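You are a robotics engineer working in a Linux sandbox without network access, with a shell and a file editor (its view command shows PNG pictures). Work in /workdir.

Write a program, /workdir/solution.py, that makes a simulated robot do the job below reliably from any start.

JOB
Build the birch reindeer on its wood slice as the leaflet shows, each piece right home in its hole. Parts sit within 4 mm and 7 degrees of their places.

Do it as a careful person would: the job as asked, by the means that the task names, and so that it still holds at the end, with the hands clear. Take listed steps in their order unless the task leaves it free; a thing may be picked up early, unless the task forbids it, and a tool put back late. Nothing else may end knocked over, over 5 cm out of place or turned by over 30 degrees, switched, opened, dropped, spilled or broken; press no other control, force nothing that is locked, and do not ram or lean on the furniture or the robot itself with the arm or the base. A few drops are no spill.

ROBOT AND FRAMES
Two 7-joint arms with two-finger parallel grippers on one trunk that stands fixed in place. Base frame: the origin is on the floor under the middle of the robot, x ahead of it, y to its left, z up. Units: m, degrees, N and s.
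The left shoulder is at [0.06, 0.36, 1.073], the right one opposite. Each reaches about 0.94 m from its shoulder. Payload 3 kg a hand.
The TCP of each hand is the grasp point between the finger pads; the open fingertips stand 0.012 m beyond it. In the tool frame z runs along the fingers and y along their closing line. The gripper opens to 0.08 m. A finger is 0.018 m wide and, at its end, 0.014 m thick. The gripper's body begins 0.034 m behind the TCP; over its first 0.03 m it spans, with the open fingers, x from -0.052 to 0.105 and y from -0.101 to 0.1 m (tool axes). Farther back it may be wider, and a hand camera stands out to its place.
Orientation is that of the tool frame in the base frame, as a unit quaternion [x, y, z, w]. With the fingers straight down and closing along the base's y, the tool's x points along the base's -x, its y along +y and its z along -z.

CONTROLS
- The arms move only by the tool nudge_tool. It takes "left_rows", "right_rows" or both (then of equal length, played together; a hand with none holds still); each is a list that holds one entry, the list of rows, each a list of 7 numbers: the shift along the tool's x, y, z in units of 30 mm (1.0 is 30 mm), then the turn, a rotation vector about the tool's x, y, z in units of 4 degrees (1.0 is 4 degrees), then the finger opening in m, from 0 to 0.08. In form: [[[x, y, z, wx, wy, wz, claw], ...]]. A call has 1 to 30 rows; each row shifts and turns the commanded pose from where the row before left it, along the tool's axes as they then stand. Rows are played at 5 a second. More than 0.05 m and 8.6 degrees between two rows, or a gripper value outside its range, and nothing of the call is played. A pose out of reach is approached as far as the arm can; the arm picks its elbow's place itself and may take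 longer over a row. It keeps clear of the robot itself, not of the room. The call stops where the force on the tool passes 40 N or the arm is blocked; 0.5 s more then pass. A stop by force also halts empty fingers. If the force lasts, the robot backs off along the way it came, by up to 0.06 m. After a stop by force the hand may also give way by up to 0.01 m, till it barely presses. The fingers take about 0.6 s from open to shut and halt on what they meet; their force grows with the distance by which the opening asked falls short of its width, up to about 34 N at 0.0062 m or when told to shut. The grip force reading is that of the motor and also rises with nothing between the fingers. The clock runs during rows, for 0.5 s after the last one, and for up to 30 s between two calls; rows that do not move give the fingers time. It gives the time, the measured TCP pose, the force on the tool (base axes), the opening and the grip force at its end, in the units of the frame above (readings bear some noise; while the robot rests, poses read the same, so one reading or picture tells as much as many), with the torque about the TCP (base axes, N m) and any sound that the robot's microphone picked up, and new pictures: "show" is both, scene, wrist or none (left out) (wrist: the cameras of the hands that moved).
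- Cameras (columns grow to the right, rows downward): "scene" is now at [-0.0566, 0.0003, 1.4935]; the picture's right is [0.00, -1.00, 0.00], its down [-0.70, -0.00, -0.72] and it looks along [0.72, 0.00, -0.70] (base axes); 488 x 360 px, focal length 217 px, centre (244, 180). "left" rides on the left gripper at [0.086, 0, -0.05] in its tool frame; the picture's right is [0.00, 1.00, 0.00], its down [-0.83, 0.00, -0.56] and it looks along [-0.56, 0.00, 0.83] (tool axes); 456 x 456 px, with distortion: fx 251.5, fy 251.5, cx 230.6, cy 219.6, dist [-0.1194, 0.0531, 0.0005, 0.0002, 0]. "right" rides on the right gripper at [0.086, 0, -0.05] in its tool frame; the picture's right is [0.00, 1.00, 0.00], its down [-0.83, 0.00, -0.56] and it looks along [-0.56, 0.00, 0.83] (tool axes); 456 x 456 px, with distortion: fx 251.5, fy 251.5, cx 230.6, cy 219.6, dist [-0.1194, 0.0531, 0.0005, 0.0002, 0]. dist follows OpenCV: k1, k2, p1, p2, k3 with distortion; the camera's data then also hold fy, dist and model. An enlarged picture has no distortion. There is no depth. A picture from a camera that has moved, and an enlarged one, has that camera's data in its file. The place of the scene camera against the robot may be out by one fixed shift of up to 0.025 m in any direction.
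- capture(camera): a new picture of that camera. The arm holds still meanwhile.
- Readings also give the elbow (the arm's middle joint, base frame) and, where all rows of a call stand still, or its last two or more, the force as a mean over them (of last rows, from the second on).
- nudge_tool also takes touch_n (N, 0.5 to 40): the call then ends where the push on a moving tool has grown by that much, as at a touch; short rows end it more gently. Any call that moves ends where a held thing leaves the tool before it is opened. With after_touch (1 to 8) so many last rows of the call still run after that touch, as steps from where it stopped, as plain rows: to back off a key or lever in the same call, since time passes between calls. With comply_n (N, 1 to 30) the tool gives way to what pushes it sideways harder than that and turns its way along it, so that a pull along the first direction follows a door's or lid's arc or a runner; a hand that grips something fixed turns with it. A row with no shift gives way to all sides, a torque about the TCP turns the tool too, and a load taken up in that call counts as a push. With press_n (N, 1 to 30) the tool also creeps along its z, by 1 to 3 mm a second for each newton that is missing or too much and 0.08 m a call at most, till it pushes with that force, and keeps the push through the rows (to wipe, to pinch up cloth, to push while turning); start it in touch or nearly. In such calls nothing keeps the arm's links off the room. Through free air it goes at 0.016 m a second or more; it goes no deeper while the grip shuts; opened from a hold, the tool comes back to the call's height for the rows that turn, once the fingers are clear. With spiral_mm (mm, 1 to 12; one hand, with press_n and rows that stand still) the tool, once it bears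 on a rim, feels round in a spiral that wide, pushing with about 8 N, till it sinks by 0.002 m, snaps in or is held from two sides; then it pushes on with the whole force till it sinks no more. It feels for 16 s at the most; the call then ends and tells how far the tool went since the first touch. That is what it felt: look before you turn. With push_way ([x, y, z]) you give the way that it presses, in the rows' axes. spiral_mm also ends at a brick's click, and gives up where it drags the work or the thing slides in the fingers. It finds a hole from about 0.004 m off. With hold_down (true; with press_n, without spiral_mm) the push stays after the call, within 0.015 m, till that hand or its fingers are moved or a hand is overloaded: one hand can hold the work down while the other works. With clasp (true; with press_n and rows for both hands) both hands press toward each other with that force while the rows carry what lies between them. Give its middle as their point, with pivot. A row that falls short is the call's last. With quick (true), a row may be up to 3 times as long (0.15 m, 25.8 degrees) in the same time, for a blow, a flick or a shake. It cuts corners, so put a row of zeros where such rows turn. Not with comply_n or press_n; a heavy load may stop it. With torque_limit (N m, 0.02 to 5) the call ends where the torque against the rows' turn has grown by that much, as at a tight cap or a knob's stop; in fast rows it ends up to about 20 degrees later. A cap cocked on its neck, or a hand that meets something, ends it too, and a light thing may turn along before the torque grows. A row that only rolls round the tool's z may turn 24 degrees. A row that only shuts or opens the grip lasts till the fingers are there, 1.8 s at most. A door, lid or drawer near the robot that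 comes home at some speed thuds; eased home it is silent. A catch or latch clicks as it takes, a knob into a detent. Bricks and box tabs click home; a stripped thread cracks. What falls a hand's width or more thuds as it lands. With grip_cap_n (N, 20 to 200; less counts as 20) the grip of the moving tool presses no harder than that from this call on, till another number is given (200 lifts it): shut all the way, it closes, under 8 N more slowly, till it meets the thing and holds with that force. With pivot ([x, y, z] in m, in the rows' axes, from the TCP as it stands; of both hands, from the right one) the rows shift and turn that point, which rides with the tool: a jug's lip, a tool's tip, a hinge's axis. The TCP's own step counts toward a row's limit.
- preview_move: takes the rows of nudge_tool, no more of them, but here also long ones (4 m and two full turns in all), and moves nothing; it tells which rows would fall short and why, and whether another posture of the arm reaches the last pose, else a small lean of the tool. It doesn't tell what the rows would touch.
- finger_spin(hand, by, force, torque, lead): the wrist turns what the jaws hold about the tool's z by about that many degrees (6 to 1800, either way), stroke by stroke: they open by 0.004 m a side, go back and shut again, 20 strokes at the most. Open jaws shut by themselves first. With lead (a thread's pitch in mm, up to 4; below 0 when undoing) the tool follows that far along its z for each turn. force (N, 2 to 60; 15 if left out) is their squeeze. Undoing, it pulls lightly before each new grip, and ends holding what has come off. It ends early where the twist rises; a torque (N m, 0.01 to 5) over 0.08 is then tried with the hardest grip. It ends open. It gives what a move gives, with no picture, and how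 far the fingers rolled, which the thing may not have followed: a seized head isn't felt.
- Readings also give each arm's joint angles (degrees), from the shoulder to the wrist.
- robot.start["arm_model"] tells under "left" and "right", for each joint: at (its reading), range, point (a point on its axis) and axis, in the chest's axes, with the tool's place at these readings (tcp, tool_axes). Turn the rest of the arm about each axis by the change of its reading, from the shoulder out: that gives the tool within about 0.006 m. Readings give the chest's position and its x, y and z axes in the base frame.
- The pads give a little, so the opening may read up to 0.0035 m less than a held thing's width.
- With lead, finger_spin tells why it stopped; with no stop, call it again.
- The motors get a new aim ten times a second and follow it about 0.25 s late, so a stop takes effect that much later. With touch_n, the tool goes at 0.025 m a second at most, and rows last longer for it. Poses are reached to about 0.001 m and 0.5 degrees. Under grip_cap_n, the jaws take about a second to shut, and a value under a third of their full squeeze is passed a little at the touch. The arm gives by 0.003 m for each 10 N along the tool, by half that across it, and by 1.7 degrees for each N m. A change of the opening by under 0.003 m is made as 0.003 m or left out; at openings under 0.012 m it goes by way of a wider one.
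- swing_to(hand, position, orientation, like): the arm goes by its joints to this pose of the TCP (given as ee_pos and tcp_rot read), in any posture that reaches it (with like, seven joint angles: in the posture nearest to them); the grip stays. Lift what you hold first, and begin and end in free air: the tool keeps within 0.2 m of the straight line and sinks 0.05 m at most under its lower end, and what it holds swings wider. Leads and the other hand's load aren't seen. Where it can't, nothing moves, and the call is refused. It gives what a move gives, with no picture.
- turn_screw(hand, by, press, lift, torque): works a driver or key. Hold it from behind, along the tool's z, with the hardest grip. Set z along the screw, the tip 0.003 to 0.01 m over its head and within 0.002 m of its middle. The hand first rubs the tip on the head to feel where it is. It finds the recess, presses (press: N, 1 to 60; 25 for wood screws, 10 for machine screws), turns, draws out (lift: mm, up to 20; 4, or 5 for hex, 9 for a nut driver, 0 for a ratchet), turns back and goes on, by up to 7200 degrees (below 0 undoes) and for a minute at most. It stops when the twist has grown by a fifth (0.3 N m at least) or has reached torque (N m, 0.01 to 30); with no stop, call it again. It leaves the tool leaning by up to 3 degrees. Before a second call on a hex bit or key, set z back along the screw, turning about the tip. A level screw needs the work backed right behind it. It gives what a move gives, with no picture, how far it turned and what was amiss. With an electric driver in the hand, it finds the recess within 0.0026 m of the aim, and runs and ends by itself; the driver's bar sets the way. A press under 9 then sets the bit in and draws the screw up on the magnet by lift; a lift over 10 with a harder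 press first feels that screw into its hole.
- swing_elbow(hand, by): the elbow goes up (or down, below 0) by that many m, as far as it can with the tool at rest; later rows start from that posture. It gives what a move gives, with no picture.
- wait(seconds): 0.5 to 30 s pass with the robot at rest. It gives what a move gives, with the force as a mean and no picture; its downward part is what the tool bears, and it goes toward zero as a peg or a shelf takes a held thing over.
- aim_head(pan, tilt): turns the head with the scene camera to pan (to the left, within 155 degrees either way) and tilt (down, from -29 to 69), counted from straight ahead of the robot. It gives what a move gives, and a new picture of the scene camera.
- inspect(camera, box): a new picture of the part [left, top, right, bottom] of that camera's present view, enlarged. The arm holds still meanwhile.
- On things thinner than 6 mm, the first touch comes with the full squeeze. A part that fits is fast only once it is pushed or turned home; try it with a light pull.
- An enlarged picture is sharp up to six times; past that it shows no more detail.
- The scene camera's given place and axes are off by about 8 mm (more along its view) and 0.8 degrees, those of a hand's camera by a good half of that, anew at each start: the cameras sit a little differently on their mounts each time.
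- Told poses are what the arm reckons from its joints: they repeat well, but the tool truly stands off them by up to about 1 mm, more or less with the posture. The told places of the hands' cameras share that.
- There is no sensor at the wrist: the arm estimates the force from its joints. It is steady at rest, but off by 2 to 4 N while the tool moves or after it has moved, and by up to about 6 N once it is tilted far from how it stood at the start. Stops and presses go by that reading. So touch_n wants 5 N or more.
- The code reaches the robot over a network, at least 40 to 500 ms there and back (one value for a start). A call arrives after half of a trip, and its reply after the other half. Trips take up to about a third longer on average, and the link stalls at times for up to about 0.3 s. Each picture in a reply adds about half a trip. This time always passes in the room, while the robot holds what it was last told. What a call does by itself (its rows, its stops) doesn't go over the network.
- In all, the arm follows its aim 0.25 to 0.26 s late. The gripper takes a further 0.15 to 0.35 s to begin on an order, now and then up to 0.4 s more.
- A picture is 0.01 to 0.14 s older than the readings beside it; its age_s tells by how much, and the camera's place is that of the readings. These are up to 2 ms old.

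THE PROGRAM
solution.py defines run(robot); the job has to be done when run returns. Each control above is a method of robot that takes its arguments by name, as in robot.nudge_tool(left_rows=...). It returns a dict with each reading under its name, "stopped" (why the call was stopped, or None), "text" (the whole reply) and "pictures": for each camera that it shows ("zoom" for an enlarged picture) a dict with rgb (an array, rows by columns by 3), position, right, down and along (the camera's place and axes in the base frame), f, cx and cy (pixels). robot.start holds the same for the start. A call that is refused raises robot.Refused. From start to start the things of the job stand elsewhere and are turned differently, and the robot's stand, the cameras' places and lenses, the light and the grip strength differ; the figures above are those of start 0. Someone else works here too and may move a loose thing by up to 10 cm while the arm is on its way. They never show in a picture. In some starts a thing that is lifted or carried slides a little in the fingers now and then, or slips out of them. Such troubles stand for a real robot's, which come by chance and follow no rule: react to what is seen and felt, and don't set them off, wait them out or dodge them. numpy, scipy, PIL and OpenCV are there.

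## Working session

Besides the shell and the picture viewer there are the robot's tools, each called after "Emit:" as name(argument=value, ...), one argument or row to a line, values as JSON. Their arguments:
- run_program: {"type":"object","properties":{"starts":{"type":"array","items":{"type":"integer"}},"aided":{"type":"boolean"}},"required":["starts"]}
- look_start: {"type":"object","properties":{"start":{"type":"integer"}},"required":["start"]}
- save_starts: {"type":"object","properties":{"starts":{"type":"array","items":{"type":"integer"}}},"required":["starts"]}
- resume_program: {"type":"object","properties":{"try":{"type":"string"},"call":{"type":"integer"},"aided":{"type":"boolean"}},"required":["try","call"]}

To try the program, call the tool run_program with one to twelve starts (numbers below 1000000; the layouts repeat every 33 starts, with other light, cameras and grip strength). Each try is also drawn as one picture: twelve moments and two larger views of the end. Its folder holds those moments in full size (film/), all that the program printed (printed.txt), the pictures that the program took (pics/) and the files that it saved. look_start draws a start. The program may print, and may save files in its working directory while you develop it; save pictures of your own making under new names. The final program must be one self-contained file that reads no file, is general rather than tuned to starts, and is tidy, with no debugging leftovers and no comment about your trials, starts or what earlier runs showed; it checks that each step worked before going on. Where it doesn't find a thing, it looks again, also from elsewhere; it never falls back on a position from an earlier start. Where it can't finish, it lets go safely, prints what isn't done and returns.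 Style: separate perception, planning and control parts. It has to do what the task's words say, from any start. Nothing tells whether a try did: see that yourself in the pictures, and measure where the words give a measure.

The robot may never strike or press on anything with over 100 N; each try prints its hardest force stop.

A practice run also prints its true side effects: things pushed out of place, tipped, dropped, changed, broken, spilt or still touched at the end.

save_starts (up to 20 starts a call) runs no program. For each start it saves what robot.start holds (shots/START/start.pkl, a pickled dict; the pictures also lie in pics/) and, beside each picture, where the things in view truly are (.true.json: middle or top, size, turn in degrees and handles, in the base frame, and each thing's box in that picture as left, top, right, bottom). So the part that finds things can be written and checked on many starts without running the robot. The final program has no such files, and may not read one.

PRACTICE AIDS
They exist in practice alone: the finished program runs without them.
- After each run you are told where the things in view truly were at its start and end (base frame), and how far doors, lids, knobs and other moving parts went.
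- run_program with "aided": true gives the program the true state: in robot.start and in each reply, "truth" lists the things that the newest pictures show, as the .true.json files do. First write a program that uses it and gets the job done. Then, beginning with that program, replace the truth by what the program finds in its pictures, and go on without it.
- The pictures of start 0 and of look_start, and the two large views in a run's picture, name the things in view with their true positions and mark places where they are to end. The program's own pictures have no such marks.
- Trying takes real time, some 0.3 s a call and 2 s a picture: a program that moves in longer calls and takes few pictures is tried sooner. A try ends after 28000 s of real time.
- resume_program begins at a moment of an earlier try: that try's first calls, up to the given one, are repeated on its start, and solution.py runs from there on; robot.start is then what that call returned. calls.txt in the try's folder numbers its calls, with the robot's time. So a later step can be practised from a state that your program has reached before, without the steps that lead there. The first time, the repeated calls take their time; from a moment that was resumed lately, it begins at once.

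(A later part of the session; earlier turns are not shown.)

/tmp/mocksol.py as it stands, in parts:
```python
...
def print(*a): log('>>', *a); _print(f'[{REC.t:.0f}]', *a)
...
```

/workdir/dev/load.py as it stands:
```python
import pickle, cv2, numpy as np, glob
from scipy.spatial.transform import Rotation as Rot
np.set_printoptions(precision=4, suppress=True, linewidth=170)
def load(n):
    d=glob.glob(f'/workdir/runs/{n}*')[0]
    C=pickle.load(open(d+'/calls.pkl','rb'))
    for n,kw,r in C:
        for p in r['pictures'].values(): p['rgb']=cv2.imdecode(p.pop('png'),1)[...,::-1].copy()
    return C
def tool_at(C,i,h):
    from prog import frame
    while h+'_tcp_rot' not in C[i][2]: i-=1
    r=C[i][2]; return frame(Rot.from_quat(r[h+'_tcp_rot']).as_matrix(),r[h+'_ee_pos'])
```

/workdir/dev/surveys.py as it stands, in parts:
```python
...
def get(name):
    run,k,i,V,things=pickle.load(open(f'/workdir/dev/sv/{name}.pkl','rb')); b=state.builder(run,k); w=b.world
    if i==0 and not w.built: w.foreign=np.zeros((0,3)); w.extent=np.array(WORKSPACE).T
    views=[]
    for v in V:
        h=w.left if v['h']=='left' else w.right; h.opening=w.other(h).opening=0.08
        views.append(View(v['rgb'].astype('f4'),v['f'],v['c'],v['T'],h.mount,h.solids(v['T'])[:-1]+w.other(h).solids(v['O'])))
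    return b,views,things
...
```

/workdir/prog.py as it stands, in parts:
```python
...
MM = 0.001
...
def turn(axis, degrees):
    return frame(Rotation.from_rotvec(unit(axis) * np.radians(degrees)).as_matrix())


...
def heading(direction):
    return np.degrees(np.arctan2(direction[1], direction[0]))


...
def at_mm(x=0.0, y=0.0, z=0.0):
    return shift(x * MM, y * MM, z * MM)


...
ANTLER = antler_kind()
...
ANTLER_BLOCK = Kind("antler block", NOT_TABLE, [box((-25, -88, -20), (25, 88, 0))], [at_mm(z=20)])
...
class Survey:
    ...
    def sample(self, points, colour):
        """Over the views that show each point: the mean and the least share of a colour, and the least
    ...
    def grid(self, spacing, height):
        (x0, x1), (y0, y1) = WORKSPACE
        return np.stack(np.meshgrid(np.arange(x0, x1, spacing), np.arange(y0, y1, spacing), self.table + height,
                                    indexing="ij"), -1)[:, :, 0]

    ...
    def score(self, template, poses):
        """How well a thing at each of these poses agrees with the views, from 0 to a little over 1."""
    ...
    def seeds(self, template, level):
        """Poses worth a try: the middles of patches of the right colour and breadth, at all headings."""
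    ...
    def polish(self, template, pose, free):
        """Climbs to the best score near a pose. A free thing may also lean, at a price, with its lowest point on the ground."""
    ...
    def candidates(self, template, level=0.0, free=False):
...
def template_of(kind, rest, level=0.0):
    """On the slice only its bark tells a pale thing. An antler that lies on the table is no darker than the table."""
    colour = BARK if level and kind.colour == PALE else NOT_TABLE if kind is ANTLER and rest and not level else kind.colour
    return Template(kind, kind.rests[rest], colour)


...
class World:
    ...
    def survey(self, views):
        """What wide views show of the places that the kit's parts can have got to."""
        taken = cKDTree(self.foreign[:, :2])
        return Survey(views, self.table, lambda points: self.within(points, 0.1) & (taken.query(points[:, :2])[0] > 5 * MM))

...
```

View /tmp/w.png

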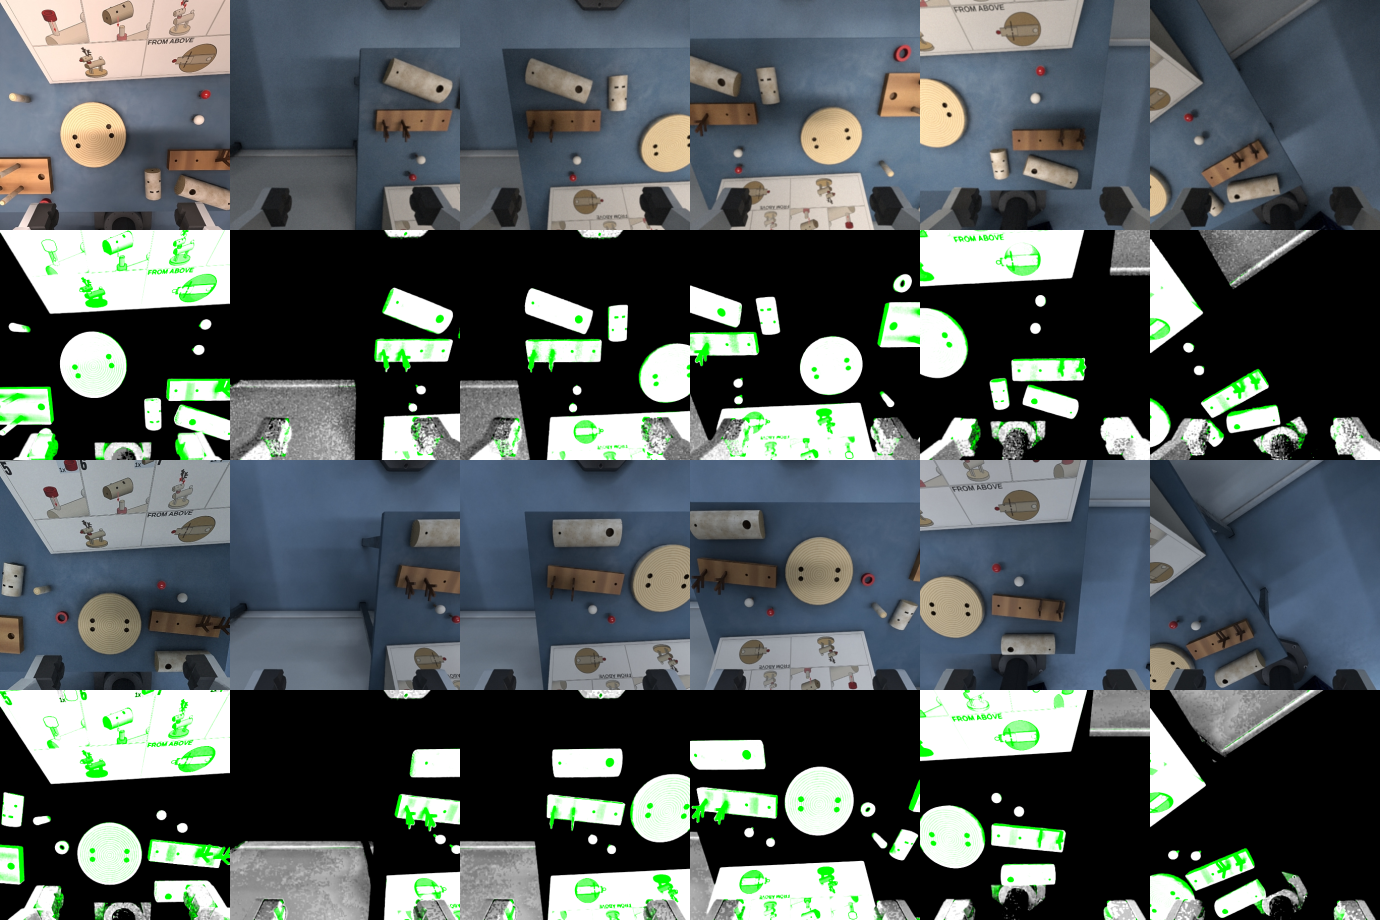

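```bash
cd /workdir && export OMP_NUM_THREADS=1 && cat dev/surveys.py | cut -c1-220; python dev/tsv.py -v 040_start154_0 040_start155_0 | cut -c1-200; grep -h calibrate runs/040_start15[45]/log.txt | cut -c1-100
```

```text
"""Recorded surveys: cache(), and get(name) -> (builder, views, recorded things)."""
import sys,glob,os,pickle; sys.path.insert(0,'/workdir/dev'); sys.path.insert(0,'/workdir')
from load import *
import state, solution as S
from solution import *
from builtins import print
def cache(run):
    d=glob.glob(f'/workdir/runs/{run}*')[0]; C=load(run); M,W=pickle.load(open(d+'/meas.pkl','rb')); St=pickle.load(open(d+'/states.pkl','rb')); last=None
    for i,w in enumerate(W):
        k=next((k for k,s in enumerate(St) if s['t']>=w['t']-1e-6 and s['slice']),None)
        if k is None: continue
        key=(len(St[k]['built']),); 
        if i>2 and key==last: continue
        last=key; V=[]
        for j in range(St[k]['call'],0,-1):
            n,kw,r=C[j]
            if n=='inspect' and kw['box'][2]-kw['box'][0]==342 and kw['box'][1]==0:
                T=tool_at(C,j,kw['camera']); eye=(T@CAMERA_MOUNT)[:3,3]
                if abs(eye[2]-1.13)<0.012 and min(abs(eye[0]-0.6),abs(eye[0]-0.8))<0.02:
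                    if any(np.linalg.norm(v['T'][:3,3]-T[:3,3])<0.02 for v in V): break
                    z=r['pictures']['zoom']; o='left' if kw['camera']=='right' else 'right'
                    V.append(dict(rgb=z['rgb'],f=z['f'],c=np.array([z['cx'],z['cy']])-.5,T=T,h=kw['camera'],O=tool_at(C,j,o),j=j))
        if V: pickle.dump((run,k,i,V[::-1],w['things']),open(f'/workdir/dev/sv/{run}_{i}.pkl','wb'))
def get(name):
    run,k,i,V,things=pickle.load(open(f'/workdir/dev/sv/{name}.pkl','rb')); b=state.builder(run,k); w=b.world
    if i==0 and not w.built: w.foreign=np.zeros((0,3)); w.extent=np.array(WORKSPACE).T
    views=[]
    for v in V:
        h=w.left if v['h']=='left' else w.right; h.opening=w.other(h).opening=0.08
        views.append(View(v['rgb'].astype('f4'),v['f'],v['c'],v['T'],h.mount,h.solids(v['T'])[:-1]+w.other(h).solids(v['O'])))
    return b,views,things
def names(): return sorted(os.path.basename(f)[:-4] for f in glob.glob('/workdir/dev/sv/*.pkl'))
if __name__=='__main__':
    os.makedirs('/workdir/dev/sv',exist_ok=True)
    for run in sys.argv[1:]:
        try: cache(run)
        except Exception as e: print(run,repr(e))
    print(names())
040_start154_0 10 17s LOST ['antler[ 689 -197  760]'] NEW ['antler[898 652 742]!'] MISSING []
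      0.92[ 690 -242  760] 0.80[686 441 760] 0.74[ 726 -242  760] 0.74[838 474 760] 0.73[605 441 760]
      0.93[ 689 -170  760] 0.77[687 461 760]
040_start155_0 10 14s LOST ['antler block[ 678 -120  760]', 'antler[ 671 -189  760]', 'antler[ 676 -146  760]'] NEW ['antler block[685 512 760]', 'antler[680 498 760]', 'antler[678 516 762]!'] MISSING
      0.92[ 671 -189  760] 0.91[ 675 -146  760] 0.75[680 498 760] 0.73[858 112 760] 0.73[840 528 760]
      0.81[685 512 760] 0.77[792 511 760]
 116.2 calibrate [-0.14 -4.12 -8.33 -0.1  -0.13  0.17] slice [753.22 103.64 763.94] 106.7 rms 0.13 
 116.2 calibrate [-0.01 -4.18 -8.34 -0.12 -0.16  0.16] slice [753.22 103.66 763.95] 106.7 rms 0.13 
 168.3 calibrate [-3.83  6.71 -5.87 -0.    0.18  0.41] slice [753.19 104.04 763.82] 106.6 rms 0.18 
 168.3 calibrate [-3.85  6.6  -5.85 -0.02  0.18  0.48] slice [753.21 104.1  763.81] 106.5 rms 0.18 
 109.7 calibrate [-5.78  1.96 -5.86  0.26  0.09  0.36] slice [677.93  69.82 763.54] 88.8 rms 0.20 
 109.7 calibrate [-5.98  2.06 -5.96  0.29  0.14  0.36] slice [677.93  69.81 763.47] 88.8 rms 0.16 
 161.0 calibrate [-2.96 -4.45  1.72  0.02  0.13 -0.18] slice [678.55  69.96 763.65] 88.6 rms 0.19 
 161.0 calibrate [-2.79 -4.32  1.79  0.05  0.09 -0.19] slice [678.54  69.96 763.66] 88.6 rms 0.17 
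```

```bash
cd /workdir && export OMP_NUM_THREADS=1 && cat > /tmp/v.py <<'EOF'
import sys,time; sys.path.insert(0,'/workdir/dev')
from surveys import *
for name,kind,P in (('040_start154_0',ANTLER,(.689,-.197,.76)),('040_start155_0',ANTLER_BLOCK,(.678,-.12,.76))):
    b,views,things=get(name); w=b.world; P=np.array(P)
    sv=w.survey(views); t=template_of(kind,0)
    true=[p for n,p in things if n==kind.name and np.linalg.norm(p[:3,3]-P)<0.005][0]
    s=sv.seeds(t,0.0); sc=sv.score(t,s); near=np.linalg.norm(s[:,:3,3]-P,axis=1)<0.014
    print(name,'true',sv.score(t,true[None]),len(s),near.sum(),np.unique((s[near,:2,3]*1e3).round(),axis=0).tolist()[:12], sc[near].max() if near.any() else None, (sc>(sc[near].max() if near.any() else 0)).sum())
    if kind is ANTLER_BLOCK:
        g=sv.grid(4*MM,t.anchor[2]); mean,_,solid=sv.sample(g,t.colour); i,j=np.unravel_index(np.linalg.norm(g-P,axis=-1).argmin(),mean.shape)
        print((np.unique((s[np.linalg.norm(s[:,:3,3]-P,axis=1)<0.1,:2,3]*1e3).round(),axis=0)).tolist())
        for r in range(i-9,i+10): print(''.join('#' if (mean[r,c]>0.55)&(solid[r,c]>0.3) else 's' if mean[r,c]>0.55 else '.' for c in range(j-30,j+40)))
EOF
python /tmp/v.py
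```

```text
040_start154_0 true [0.89] 25050 122 [[681.0, -194.0], [681.0, -192.0], [681.0, -190.0], [682.0, -196.0], [682.0, -188.0], [683.0, -198.0], [683.0, -186.0], [685.0, -210.0], [685.0, -208.0], [685.0, -206.0], [685.0, -200.0], [685.0, -190.0]] 0.5741117 402
040_start155_0 true [0.95] 5820 180 [[676.0, -132.0], [676.0, -124.0], [680.0, -124.0], [680.0, -116.0], [680.0, -112.0], [680.0, -108.0]] 0.7553335 1
[[580.0, -136.0], [580.0, -132.0], [580.0, -128.0], [580.0, -124.0], [580.0, -120.0], [580.0, -116.0], [580.0, -112.0], [580.0, -108.0], [580.0, -104.0], [672.0, -180.0], [672.0, -176.0], [672.0, -172.0], [672.0, -168.0], [672.0, -164.0], [676.0, -160.0], [676.0, -156.0], [676.0, -152.0], [676.0, -148.0], [676.0, -144.0], [676.0, -140.0], [676.0, -136.0], [676.0, -132.0], [676.0, -124.0], [680.0, -124.0], [680.0, -116.0], [680.0, -112.0], [680.0, -108.0], [680.0, -104.0], [680.0, -100.0], [680.0, -96.0], [680.0, -92.0], [680.0, -84.0], [684.0, -84.0], [684.0, -76.0], [684.0, -72.0], [684.0, -68.0], [684.0, -64.0], [684.0, -60.0], [684.0, -56.0]]
............................................................s#########
.........s##sss.............................................##########
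.........#############sss..................................s##########
.........#####################ssss.........................###########
.........###############################sss................###########
........s########################################sss......s###########
........s############################################s....############
........s#############################################....############
........s#############################################....############
........##############################################...s############
........s############################################s...s############
.......s#############################################s....############
.......s#############################################.....############
.......s#############################################.....############
........sss##########################################.....############
...........s..ssss###################################.....s###########
................ssssss.s.ssss########################......###########
.............................sss.....ss##############......###########
..............................................ss####s......s##########
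```

```bash
cd /workdir && export OMP_NUM_THREADS=1 && cat > /tmp/v.py <<'EOF'
import sys,time; sys.path.insert(0,'/workdir/dev')
from surveys import *
for name,kind,P in (('040_start155_0',ANTLER_BLOCK,(.678,-.12,.76)),):
    b,views,things=get(name); w=b.world; P=np.array(P)
    sv=w.survey(views); t=template_of(kind,0)
    true=[p for n,p in things if n==kind.name and np.linalg.norm(p[:3,3]-P)<0.005][0]; print(heading(true[:3,0]))
    s=sv.seeds(t,0.0); sc=sv.score(t,s)
    for k in np.argsort(-sc)[:8]:
        r=[sv.polish(t,s[k],False) for _ in range(3)]
        print(round(sc[k],2),(s[k,:3,3]*1e3).round(),round(heading(s[k,:3,0])),[(round(a,2),(p[:2,3]*1e3).round().tolist(),round(heading(p[:3,0]))) for a,p in r])
    print([ (d,sv.score(t,(true@turn(Z,d))[None]).round(2)[0]) for d in (-4,-2,-1,1,2,4)])
    print([ (d,sv.score(t,(true@at_mm(d))[None]).round(2)[0]) for d in (-4,-2,-1,1,2,4)])
    print([ (d,sv.score(t,(true@at_mm(0,d))[None]).round(2)[0]) for d in (-12,-8,-4,4,8,12)])
    print([(round(a,2),(p[:2,3]*1e3).round().tolist()) for a,p,_ in sv.candidates(t)])
EOF
python /tmp/v.py | sed 's/np.float[0-9]*//g'
```

```text
173.43743644288224
0.78 [684. 512. 760.] 90 [((0.8), [686.0, 511.0], 90), ((0.8), [685.0, 511.0], 90), ((0.8), [686.0, 512.0], 90)]
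0.76 [ 680. -108.  760.] 174 [((0.78), [680.0, -111.0], 173), ((0.8), [679.0, -114.0], 174), ((0.77), [680.0, -108.0], 174)]
0.76 [ 680. -104.  760.] 174 [((0.76), [680.0, -104.0], 174), ((0.77), [680.0, -107.0], 174), ((0.76), [680.0, -104.0], 174)]
0.75 [792. 512. 760.] 90 [((0.76), [792.0, 512.0], 89), ((0.76), [791.0, 512.0], 90), ((0.76), [791.0, 512.0], 90)]
0.75 [680. 512. 760.] 90 [((0.8), [685.0, 511.0], 88), ((0.81), [685.0, 511.0], 88), ((0.8), [686.0, 511.0], 89)]
0.75 [676. 512. 760.] 90 [((0.8), [685.0, 512.0], 90), ((0.79), [685.0, 512.0], 90), ((0.79), [681.0, 511.0], 89)]
0.75 [ 680. -116.  760.] 174 [((0.95), [679.0, -119.0], 174), ((0.94), [679.0, -120.0], 174), ((0.94), [679.0, -119.0], 173)]
0.75 [688. 512. 760.] 90 [((0.81), [686.0, 511.0], 90), ((0.8), [686.0, 512.0], 88), ((0.8), [685.0, 511.0], 90)]
[(-4, (0.65)), (-2, (0.78)), (-1, (0.87)), (1, (0.9)), (2, (0.87)), (4, (0.78))]
[(-4, (0.62)), (-2, (0.81)), (-1, (0.88)), (1, (0.85)), (2, (0.77)), (4, (0.58))]
[(-12, (0.77)), (-8, (0.77)), (-4, (0.81)), (4, (0.84)), (8, (0.79)), (12, (0.79))]
[((0.8), [686.0, 512.0]), ((0.79), [680.0, -110.0]), ((0.76), [791.0, 511.0]), ((0.75), [577.0, -128.0]), ((0.79), [677.0, -129.0])]
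```

```bash
cd /workdir && wc -l src/* && ls dev && cat src/30_perception*
```

```text
    37 src/00_head.py
   199 src/10_geometry.py
   415 src/20_models.py
   259 src/30_perception.py
   324 src/35_edges.py
   649 src/40_planning.py
   107 src/50_control.py
   582 src/60_job.py
  2572 total
ba0.py
col.py
cover.py
drop.py
e1.py
e10.py
e2.py
e3.py
e4.py
e5.py
e6.py
e7.py
e8.py
e9.py
ed.py
kin_dev.py
lib0.py
lineup.py
load.py
meas.py
meas_antler.py
meas_tab.py
mock.py
mockall.sh
mounts.pkl
near.py
reach.py
rec.py
rec2.py
refit.py
shapes_dev.py
spot.py
state.py
surveys.py
sv
t1.py
t2.py
t3.py
tedge.py
thand.py
tplan.py
track.py
tsurvey.py
tsv.py
vmeas.py
vsurvey.py
vworld.py
why.py


# ======================================================================================
# Perception
# ======================================================================================

@dataclass(eq=False)
class View:
    """An undistorted picture from a hand's camera, and how that hand stood."""
    image: np.ndarray
    focal: float
    centre: np.ndarray
    tool: np.ndarray
    mount: np.ndarray
    hand_solids: list       # what there is of the robot's hands and their loads

    @property
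    def camera(self):
        return self.tool @ self.mount

    @property
    def eye(self):
        return self.camera[:3, 3]

    def shifted(self, offset):
        return replace(self, tool=moved(self.tool, offset))

    def project(self, points):
        """Pixels and depths of points."""
        p = apply(inverse(self.camera), points)
        depth = np.maximum(p[..., 2], 1e-3)
        return p[..., :2] / depth[..., None] * self.focal + self.centre, depth

    def inside(self, pixels, margin=0):
        return ((pixels >= margin) & (pixels < np.array(self.image.shape[1::-1]) - 1 - margin)).all(-1)

    def framing(self, point, radius):
        """The focal length and centre of an enlargement that shows so much around a point."""
        pixel, depth = self.project(point)
        zoom = np.clip(len(self.image) * depth / (2 * radius * self.focal), 1, 6)
        return self.focal * zoom, (self.centre - pixel) * zoom + len(self.image) / 2

    def covered(self, solids, margin):
        """The pixels that show these solids, or lie within a margin of them."""
        mask = np.zeros(self.image.shape[:2], np.uint8)
        for solid in solids:
            pixels, depth = self.project(solid.surface(10 * MM))
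            if (depth > 0.01).any():
                cv2.fillConvexPoly(mask, cv2.convexHull(pixels[depth > 0.01].astype(np.int32)), 1)
        return cv2.dilate(mask, np.ones((2 * margin + 1,) * 2, np.uint8)) > 0


# ---------- the whole table, by colour ----------

def redness(colours):
    return ramp(np.log(colours + 4) @ np.float32([0.5, -1, 0.5]), 0.15, 0.35)


def colour_shares(image):
    """How far each pixel is of each colour class, judged against the table, which is the bluest thing."""
    image = cv2.GaussianBlur(image, (0, 0), 0.7)
    logs = np.log(image + 4)
    warmth = logs[..., 0] - logs[..., 2]
    warmth = warmth - np.median(warmth[warmth < np.percentile(warmth, 5) + 0.2])
    light = logs.mean(-1)
    dip = cv2.morphologyEx(light, cv2.MORPH_BLACKHAT, cv2.getStructuringElement(cv2.MORPH_ELLIPSE, (27, 27)))
    overexposed = ramp(image[..., 0], 235, 253)
    solid, red = ramp(warmth + 0.2 * overexposed, 0.16, 0.32), redness(image)
    pale, bark = (solid * (1 - red) * (1 - ramp(warmth, *limits)) for limits in ((0.76, 0.9), (0.59, 0.69)))
    dark = ramp(dip + 0.15 * ramp(warmth, 0.4, 0.7), 0.2, 0.5) * ramp(warmth, 0.1, 0.25) * (1 - red)
    return np.stack([pale, bark, red * solid, dark, solid])


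class Template:
    """Points at which a thing in a given rest shows its colour, lacks it, and has dark marks."""

    def __init__(self, kind, rest, colour):
        self.kind, self.rest, self.colour = kind, rest, colour
        low, high = apply(rest, kind.points).min(0), apply(rest, kind.points).max(0)
        floor = 22 * MM if kind in BLOCKS and rest is kind.rests[0] else 0.5 * MM
        box_low = np.maximum(low - 5 * MM, (-1, -1, floor))
        local = apply(inverse(rest), np.random.default_rng(0).uniform(box_low, high + 5 * MM, (40000, 3)))
        depth = kind.distance(local)
        core = kind.solids[0].distance(local) if kind in PINS else depth
        inside, outside = (core < -0.8 * MM) & (core > -4 * MM), (depth > 2 * MM) & (depth < 5 * MM)
        eyes = [apply(inverse(rest) @ turn(Z, a), (400, 0, 900)) for a in range(0, 360, 45)]
        outside &= sum(~hidden(eye, local - unit(eye), kind.solids) for eye in eyes) >= 3
        if kind is COLLAR:
            radial = np.hypot(local[:, 0], local[:, 1])
            inside, outside = inside & (radial > 10 * MM), outside | ((radial < 4 * MM) & (depth < 0))
        self.inside, self.outside = spread(local[inside], 90), spread(local[outside], 90)
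        spots = np.array(kind.spots).reshape(-1, 3) * MM
        self.spots = spots[apply(rest, spots)[:, 2] > high[2] - 8 * MM]
        self.anchor = apply(rest, np.array((11, 0, 27)) * MM if kind is ANTLER else np.zeros(3))
        self.round = kind.spins and abs(rest[2, 2]) > 0.99
        self.half_width = 2.5 * MM if kind is ANTLER else (high - low)[:2].min() / 2


class Survey:
    """What a set of wide views shows of the table. Things are sought only at points that pass a given test."""

    def __init__(self, views, table, worth_a_look):
        self.views, self.table, self.worth_a_look = views, table, worth_a_look
        self.shares = [colour_shares(v.image) for v in views]
        self.blind = [v.covered(v.hand_solids, 12) for v in views]
        self.random = np.random.default_rng(0)
        self.bases = []         # the slice and the blocks, once they are found

    def without(self, things, margin):
        """The same views, but for the pixels that show these things or lie within a margin of them."""
        rest, solids = copy.copy(self), [s for t in things for s in t.solids]
        rest.blind = [mask | view.covered(solids, margin) for view, mask in zip(self.views, self.blind)]
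        return rest

    def sample(self, points, colour):
        """Over the views that show each point: the mean and the least share of a colour, and the least
        share of anything but table. All are nan where no view shows the point."""
        total, count = np.zeros((2,) + points.shape[:-1], np.float32)
        least, solid = np.ones((2,) + points.shape[:-1], np.float32)
        for view, shares, mask in zip(self.views, self.shares, self.blind):
            pixels, _ = view.project(points)
            seen = view.inside(pixels)
            u, v = (pixels[seen] + 0.5).astype(int).T
            seen[seen] = shown = ~mask[v, u]
            u, v = u[shown], v[shown]
            total[seen] += shares[colour][v, u]
            count[seen] += 1
            least[seen] = np.minimum(least[seen], shares[colour][v, u])
            solid[seen] = np.minimum(solid[seen], shares[NOT_TABLE][v, u])
        return np.where(count > 0, [total / np.maximum(count, 1), least, solid], np.nan)

    def grid(self, spacing, height):
        (x0, x1), (y0, y1) = WORKSPACE
        return np.stack(np.meshgrid(np.arange(x0, x1, spacing), np.arange(y0, y1, spacing), self.table + height,
                                    indexing="ij"), -1)[:, :, 0]

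    def level(self, points):
        """How far above the table the ground is under these points."""
        feet = points * (1, 1, 0) + (self.table + 10 * MM) * Z
        return np.max([np.zeros(len(points))] + [(t.solids[0].distance(feet) < 0) * t.kind.rests[0][2, 3] for t in self.bases], 0)

    def score(self, template, poses):
        """How well a thing at each of these poses agrees with the views, from 0 to a little over 1."""
        def at(points):
            return points @ poses[:, :3, :3].transpose(0, 2, 1) + poses[:, None, :3, 3]

        mean, _, solid = self.sample(at(template.inside), template.colour)
        inside = np.nan_to_num(mean * (0.4 + 0.6 * solid), nan=0.3).mean(1)
        outside = np.nan_to_num(self.sample(at(template.outside), template.colour)[1], nan=0.5).mean(1)
        score = inside * (1 - outside)
        if len(template.spots):
            score *= 0.8 + 0.3 * np.nan_to_num(self.sample(at(template.spots), DARK)[0]).mean(1)
        return score

    def seeds(self, template, level):
        """Poses worth a try: the middles of patches of the right colour and breadth, at all headings."""
        spacing = 2 * MM if template.half_width < 16 * MM else 4 * MM
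        grid = self.grid(spacing, level + template.anchor[2])
        mean, _, solid = self.sample(grid, template.colour)
        patch = (mean > (0.35 if level else 0.55)) & (solid > 0.3)
        if template.kind is not ANTLER:
            holes, count = ndimage.label(~patch)
            small = ndimage.sum_labels(~patch, holes, np.arange(count + 1)) * spacing ** 2 < 900 * MM ** 2
            patch |= small[holes]
        breadth = ndimage.distance_transform_edt(patch) * spacing
        ridge = breadth >= ndimage.maximum_filter(breadth, 3) - 0.3 * spacing
        places = grid[ridge & (breadth > 0.5 * template.half_width) & (breadth < 1.4 * template.half_width + 5 * MM)]
        places = places[self.worth_a_look(places) & ((self.level(places) > 0) == (level > 0))]
        headings = [0] if template.round else range(0, 360, 12) if template.kind.grips else range(0, 180, 6)
        poses = np.array([turn(Z, a) @ moved(template.rest, -template.anchor) for a in headings])
        poses = np.repeat(poses[None], len(places), 0)
        poses[..., :3, 3] += places[:, None]
        return poses.reshape(-1, 4, 4)

    def polish(self, template, pose, free):
        """Climbs to the best score near a pose. A free thing may also lean, at a price, with its lowest point on the ground."""
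        reach, points = np.array([3 * MM, 3 * MM, 0, 0.15 * free, 0.15 * free, 0.12 * (not template.round)]), template.kind.points
        for scale in (1, 1, 0.7, 0.5, 0.3, 0.2) * (1 + free):
            steps = self.random.normal(size=(40, 6)) * reach * scale
            steps[0] = 0
            if free:
                steps[1::2, 3:5] = 0
            poses = nudged(pose, steps)
            if free:
                middles = poses[:, :3, :3] @ points.mean(0) + poses[:, :3, 3]
                poses[:, 2, 3] = self.table + self.level(middles) - (poses[:, 2, :3] @ points.T).min(1)
            scores = self.score(template, poses) - 0.15 * np.linalg.norm(poses[:, 2, :3] - template.rest[2, :3], axis=1)
            pose = poses[scores.argmax()]
        return scores.max(), pose

    def candidates(self, template, level=0.0, free=False):
        poses = self.seeds(template, level)
        found = []
        if len(poses):
            scores = self.score(template, poses)
            while len(found) < 2 * template.kind.count + 3 and scores.max() > 0.2:
                best = poses[scores.argmax()]
                found.append((*self.polish(template, best, free), template))
                near = np.linalg.norm(poses[:, :3, 3] - best[:3, 3], axis=1) < 14 * MM
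                scores[near & (poses[:, :3, 0] @ best[:3, 0] > 0.5)] = 0
        return found

    def find(self, wanted, known=(), refuted=()):
        """Looks for so many things of each kind, in their usual rests first; they may not overlap known ones. What is
        like a refuted one counts for less, and so does what would stand in a block that is not there."""
        things = []

        def missing(kind):
            return wanted[kind] - sum(t.kind is kind for t in things)

        def discounted(score, pose, template):
            thing = Thing(template.kind, pose)
            doubts = sum(t.kind is thing.kind and t.kind.apart(t.pose, pose) < 12 * MM for t in refuted)
            if thing.kind in BLOCKS and template.rest is thing.kind.rests[0]:
                doubts += 2 * (not any(t.kind is BLOCKS[thing.kind] and t.solids[0].distance(thing.tip) < 0 for t in things))
            likely = 0.4 + 0.6 * self.worth_a_look(apply(pose, template.inside)).mean()
            return score * likely * 0.7 ** doubts, pose, template

        def accept(found, least):
            for score, pose, template in sorted(itertools.starmap(discounted, found), key=lambda f: -f[0]):
                core = apply(pose, template.inside)
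                overlap = max([np.mean(t.kind.distance(apply(inverse(t.pose), core)) < 0) for t in [*known, *things]] + [0])
                if score > least and missing(template.kind) and overlap < 0.2:
                    things.append(Thing(template.kind, template.kind.tidied(pose)))

        usual = [c for kind in wanted if missing(kind) for c in self.candidates(template_of(kind, 0))]
        for least in (0.8, 0.62, 0.62):
            accept(usual, least)
        unexplained = self.without([t for t in [*known, *things] if t.kind.grips], 1)
        unexplained.bases = [t for t in [*known, *things] if not t.kind.grips]
        fallen = [(score - 0.05, pose, template) for kind in wanted if missing(kind) and kind.grips
                  for rest in range(kind in BLOCKS, len(kind.rests)) for level in (0, 22 * MM)
                  for score, pose, template in unexplained.candidates(template_of(kind, rest, level), level, True)]
        accept(usual + fallen, 0.25)
        return things

    def clutter(self, things):
        """Points over all else that stands on the table, as high as the views leave room for it.
        What stands at the back are the leaflets, and they lean away."""
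        rest, grid = self.without(things, 5), self.grid(6 * MM, 0)
        standing = ndimage.binary_opening(rest.sample(grid + 6 * MM * Z, NOT_TABLE)[1] > 0.4, np.ones((2, 2)))
        depth = np.cumsum(standing & (grid[..., 0] > 0.74), 0) * 6 * MM
        leaning = ndimage.binary_propagation(standing & (grid[..., 0] > 0.85), mask=standing & (grid[..., 0] > 0.8))
        ceiling = np.where(leaning, 20 * MM + depth / np.tan(np.radians(LEAFLET_LEAN)), TALLEST)
        points = [np.zeros((0, 3))]
        for height in np.arange(0.01, TALLEST, 0.01):
            rim = standing & ~ndimage.binary_erosion(standing)
            under = standing.copy()
            standing &= height < ceiling
            standing[standing] = ~(rest.sample(grid[standing] + height * Z, NOT_TABLE)[1] < 0.4)
            points.append(grid[rim | (under & ~standing)] + height * Z)
        return np.concatenate(points + [grid[standing][::3] + TALLEST * Z])


@functools.cache
def template_of(kind, rest, level=0.0):
    """On the slice only its bark tells a pale thing. An antler that lies on the table is no darker than the table."""
    colour = BARK if level and kind.colour == PALE else NOT_TABLE if kind is ANTLER and rest and not level else kind.colour
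    return Template(kind, kind.rests[rest], colour)
```

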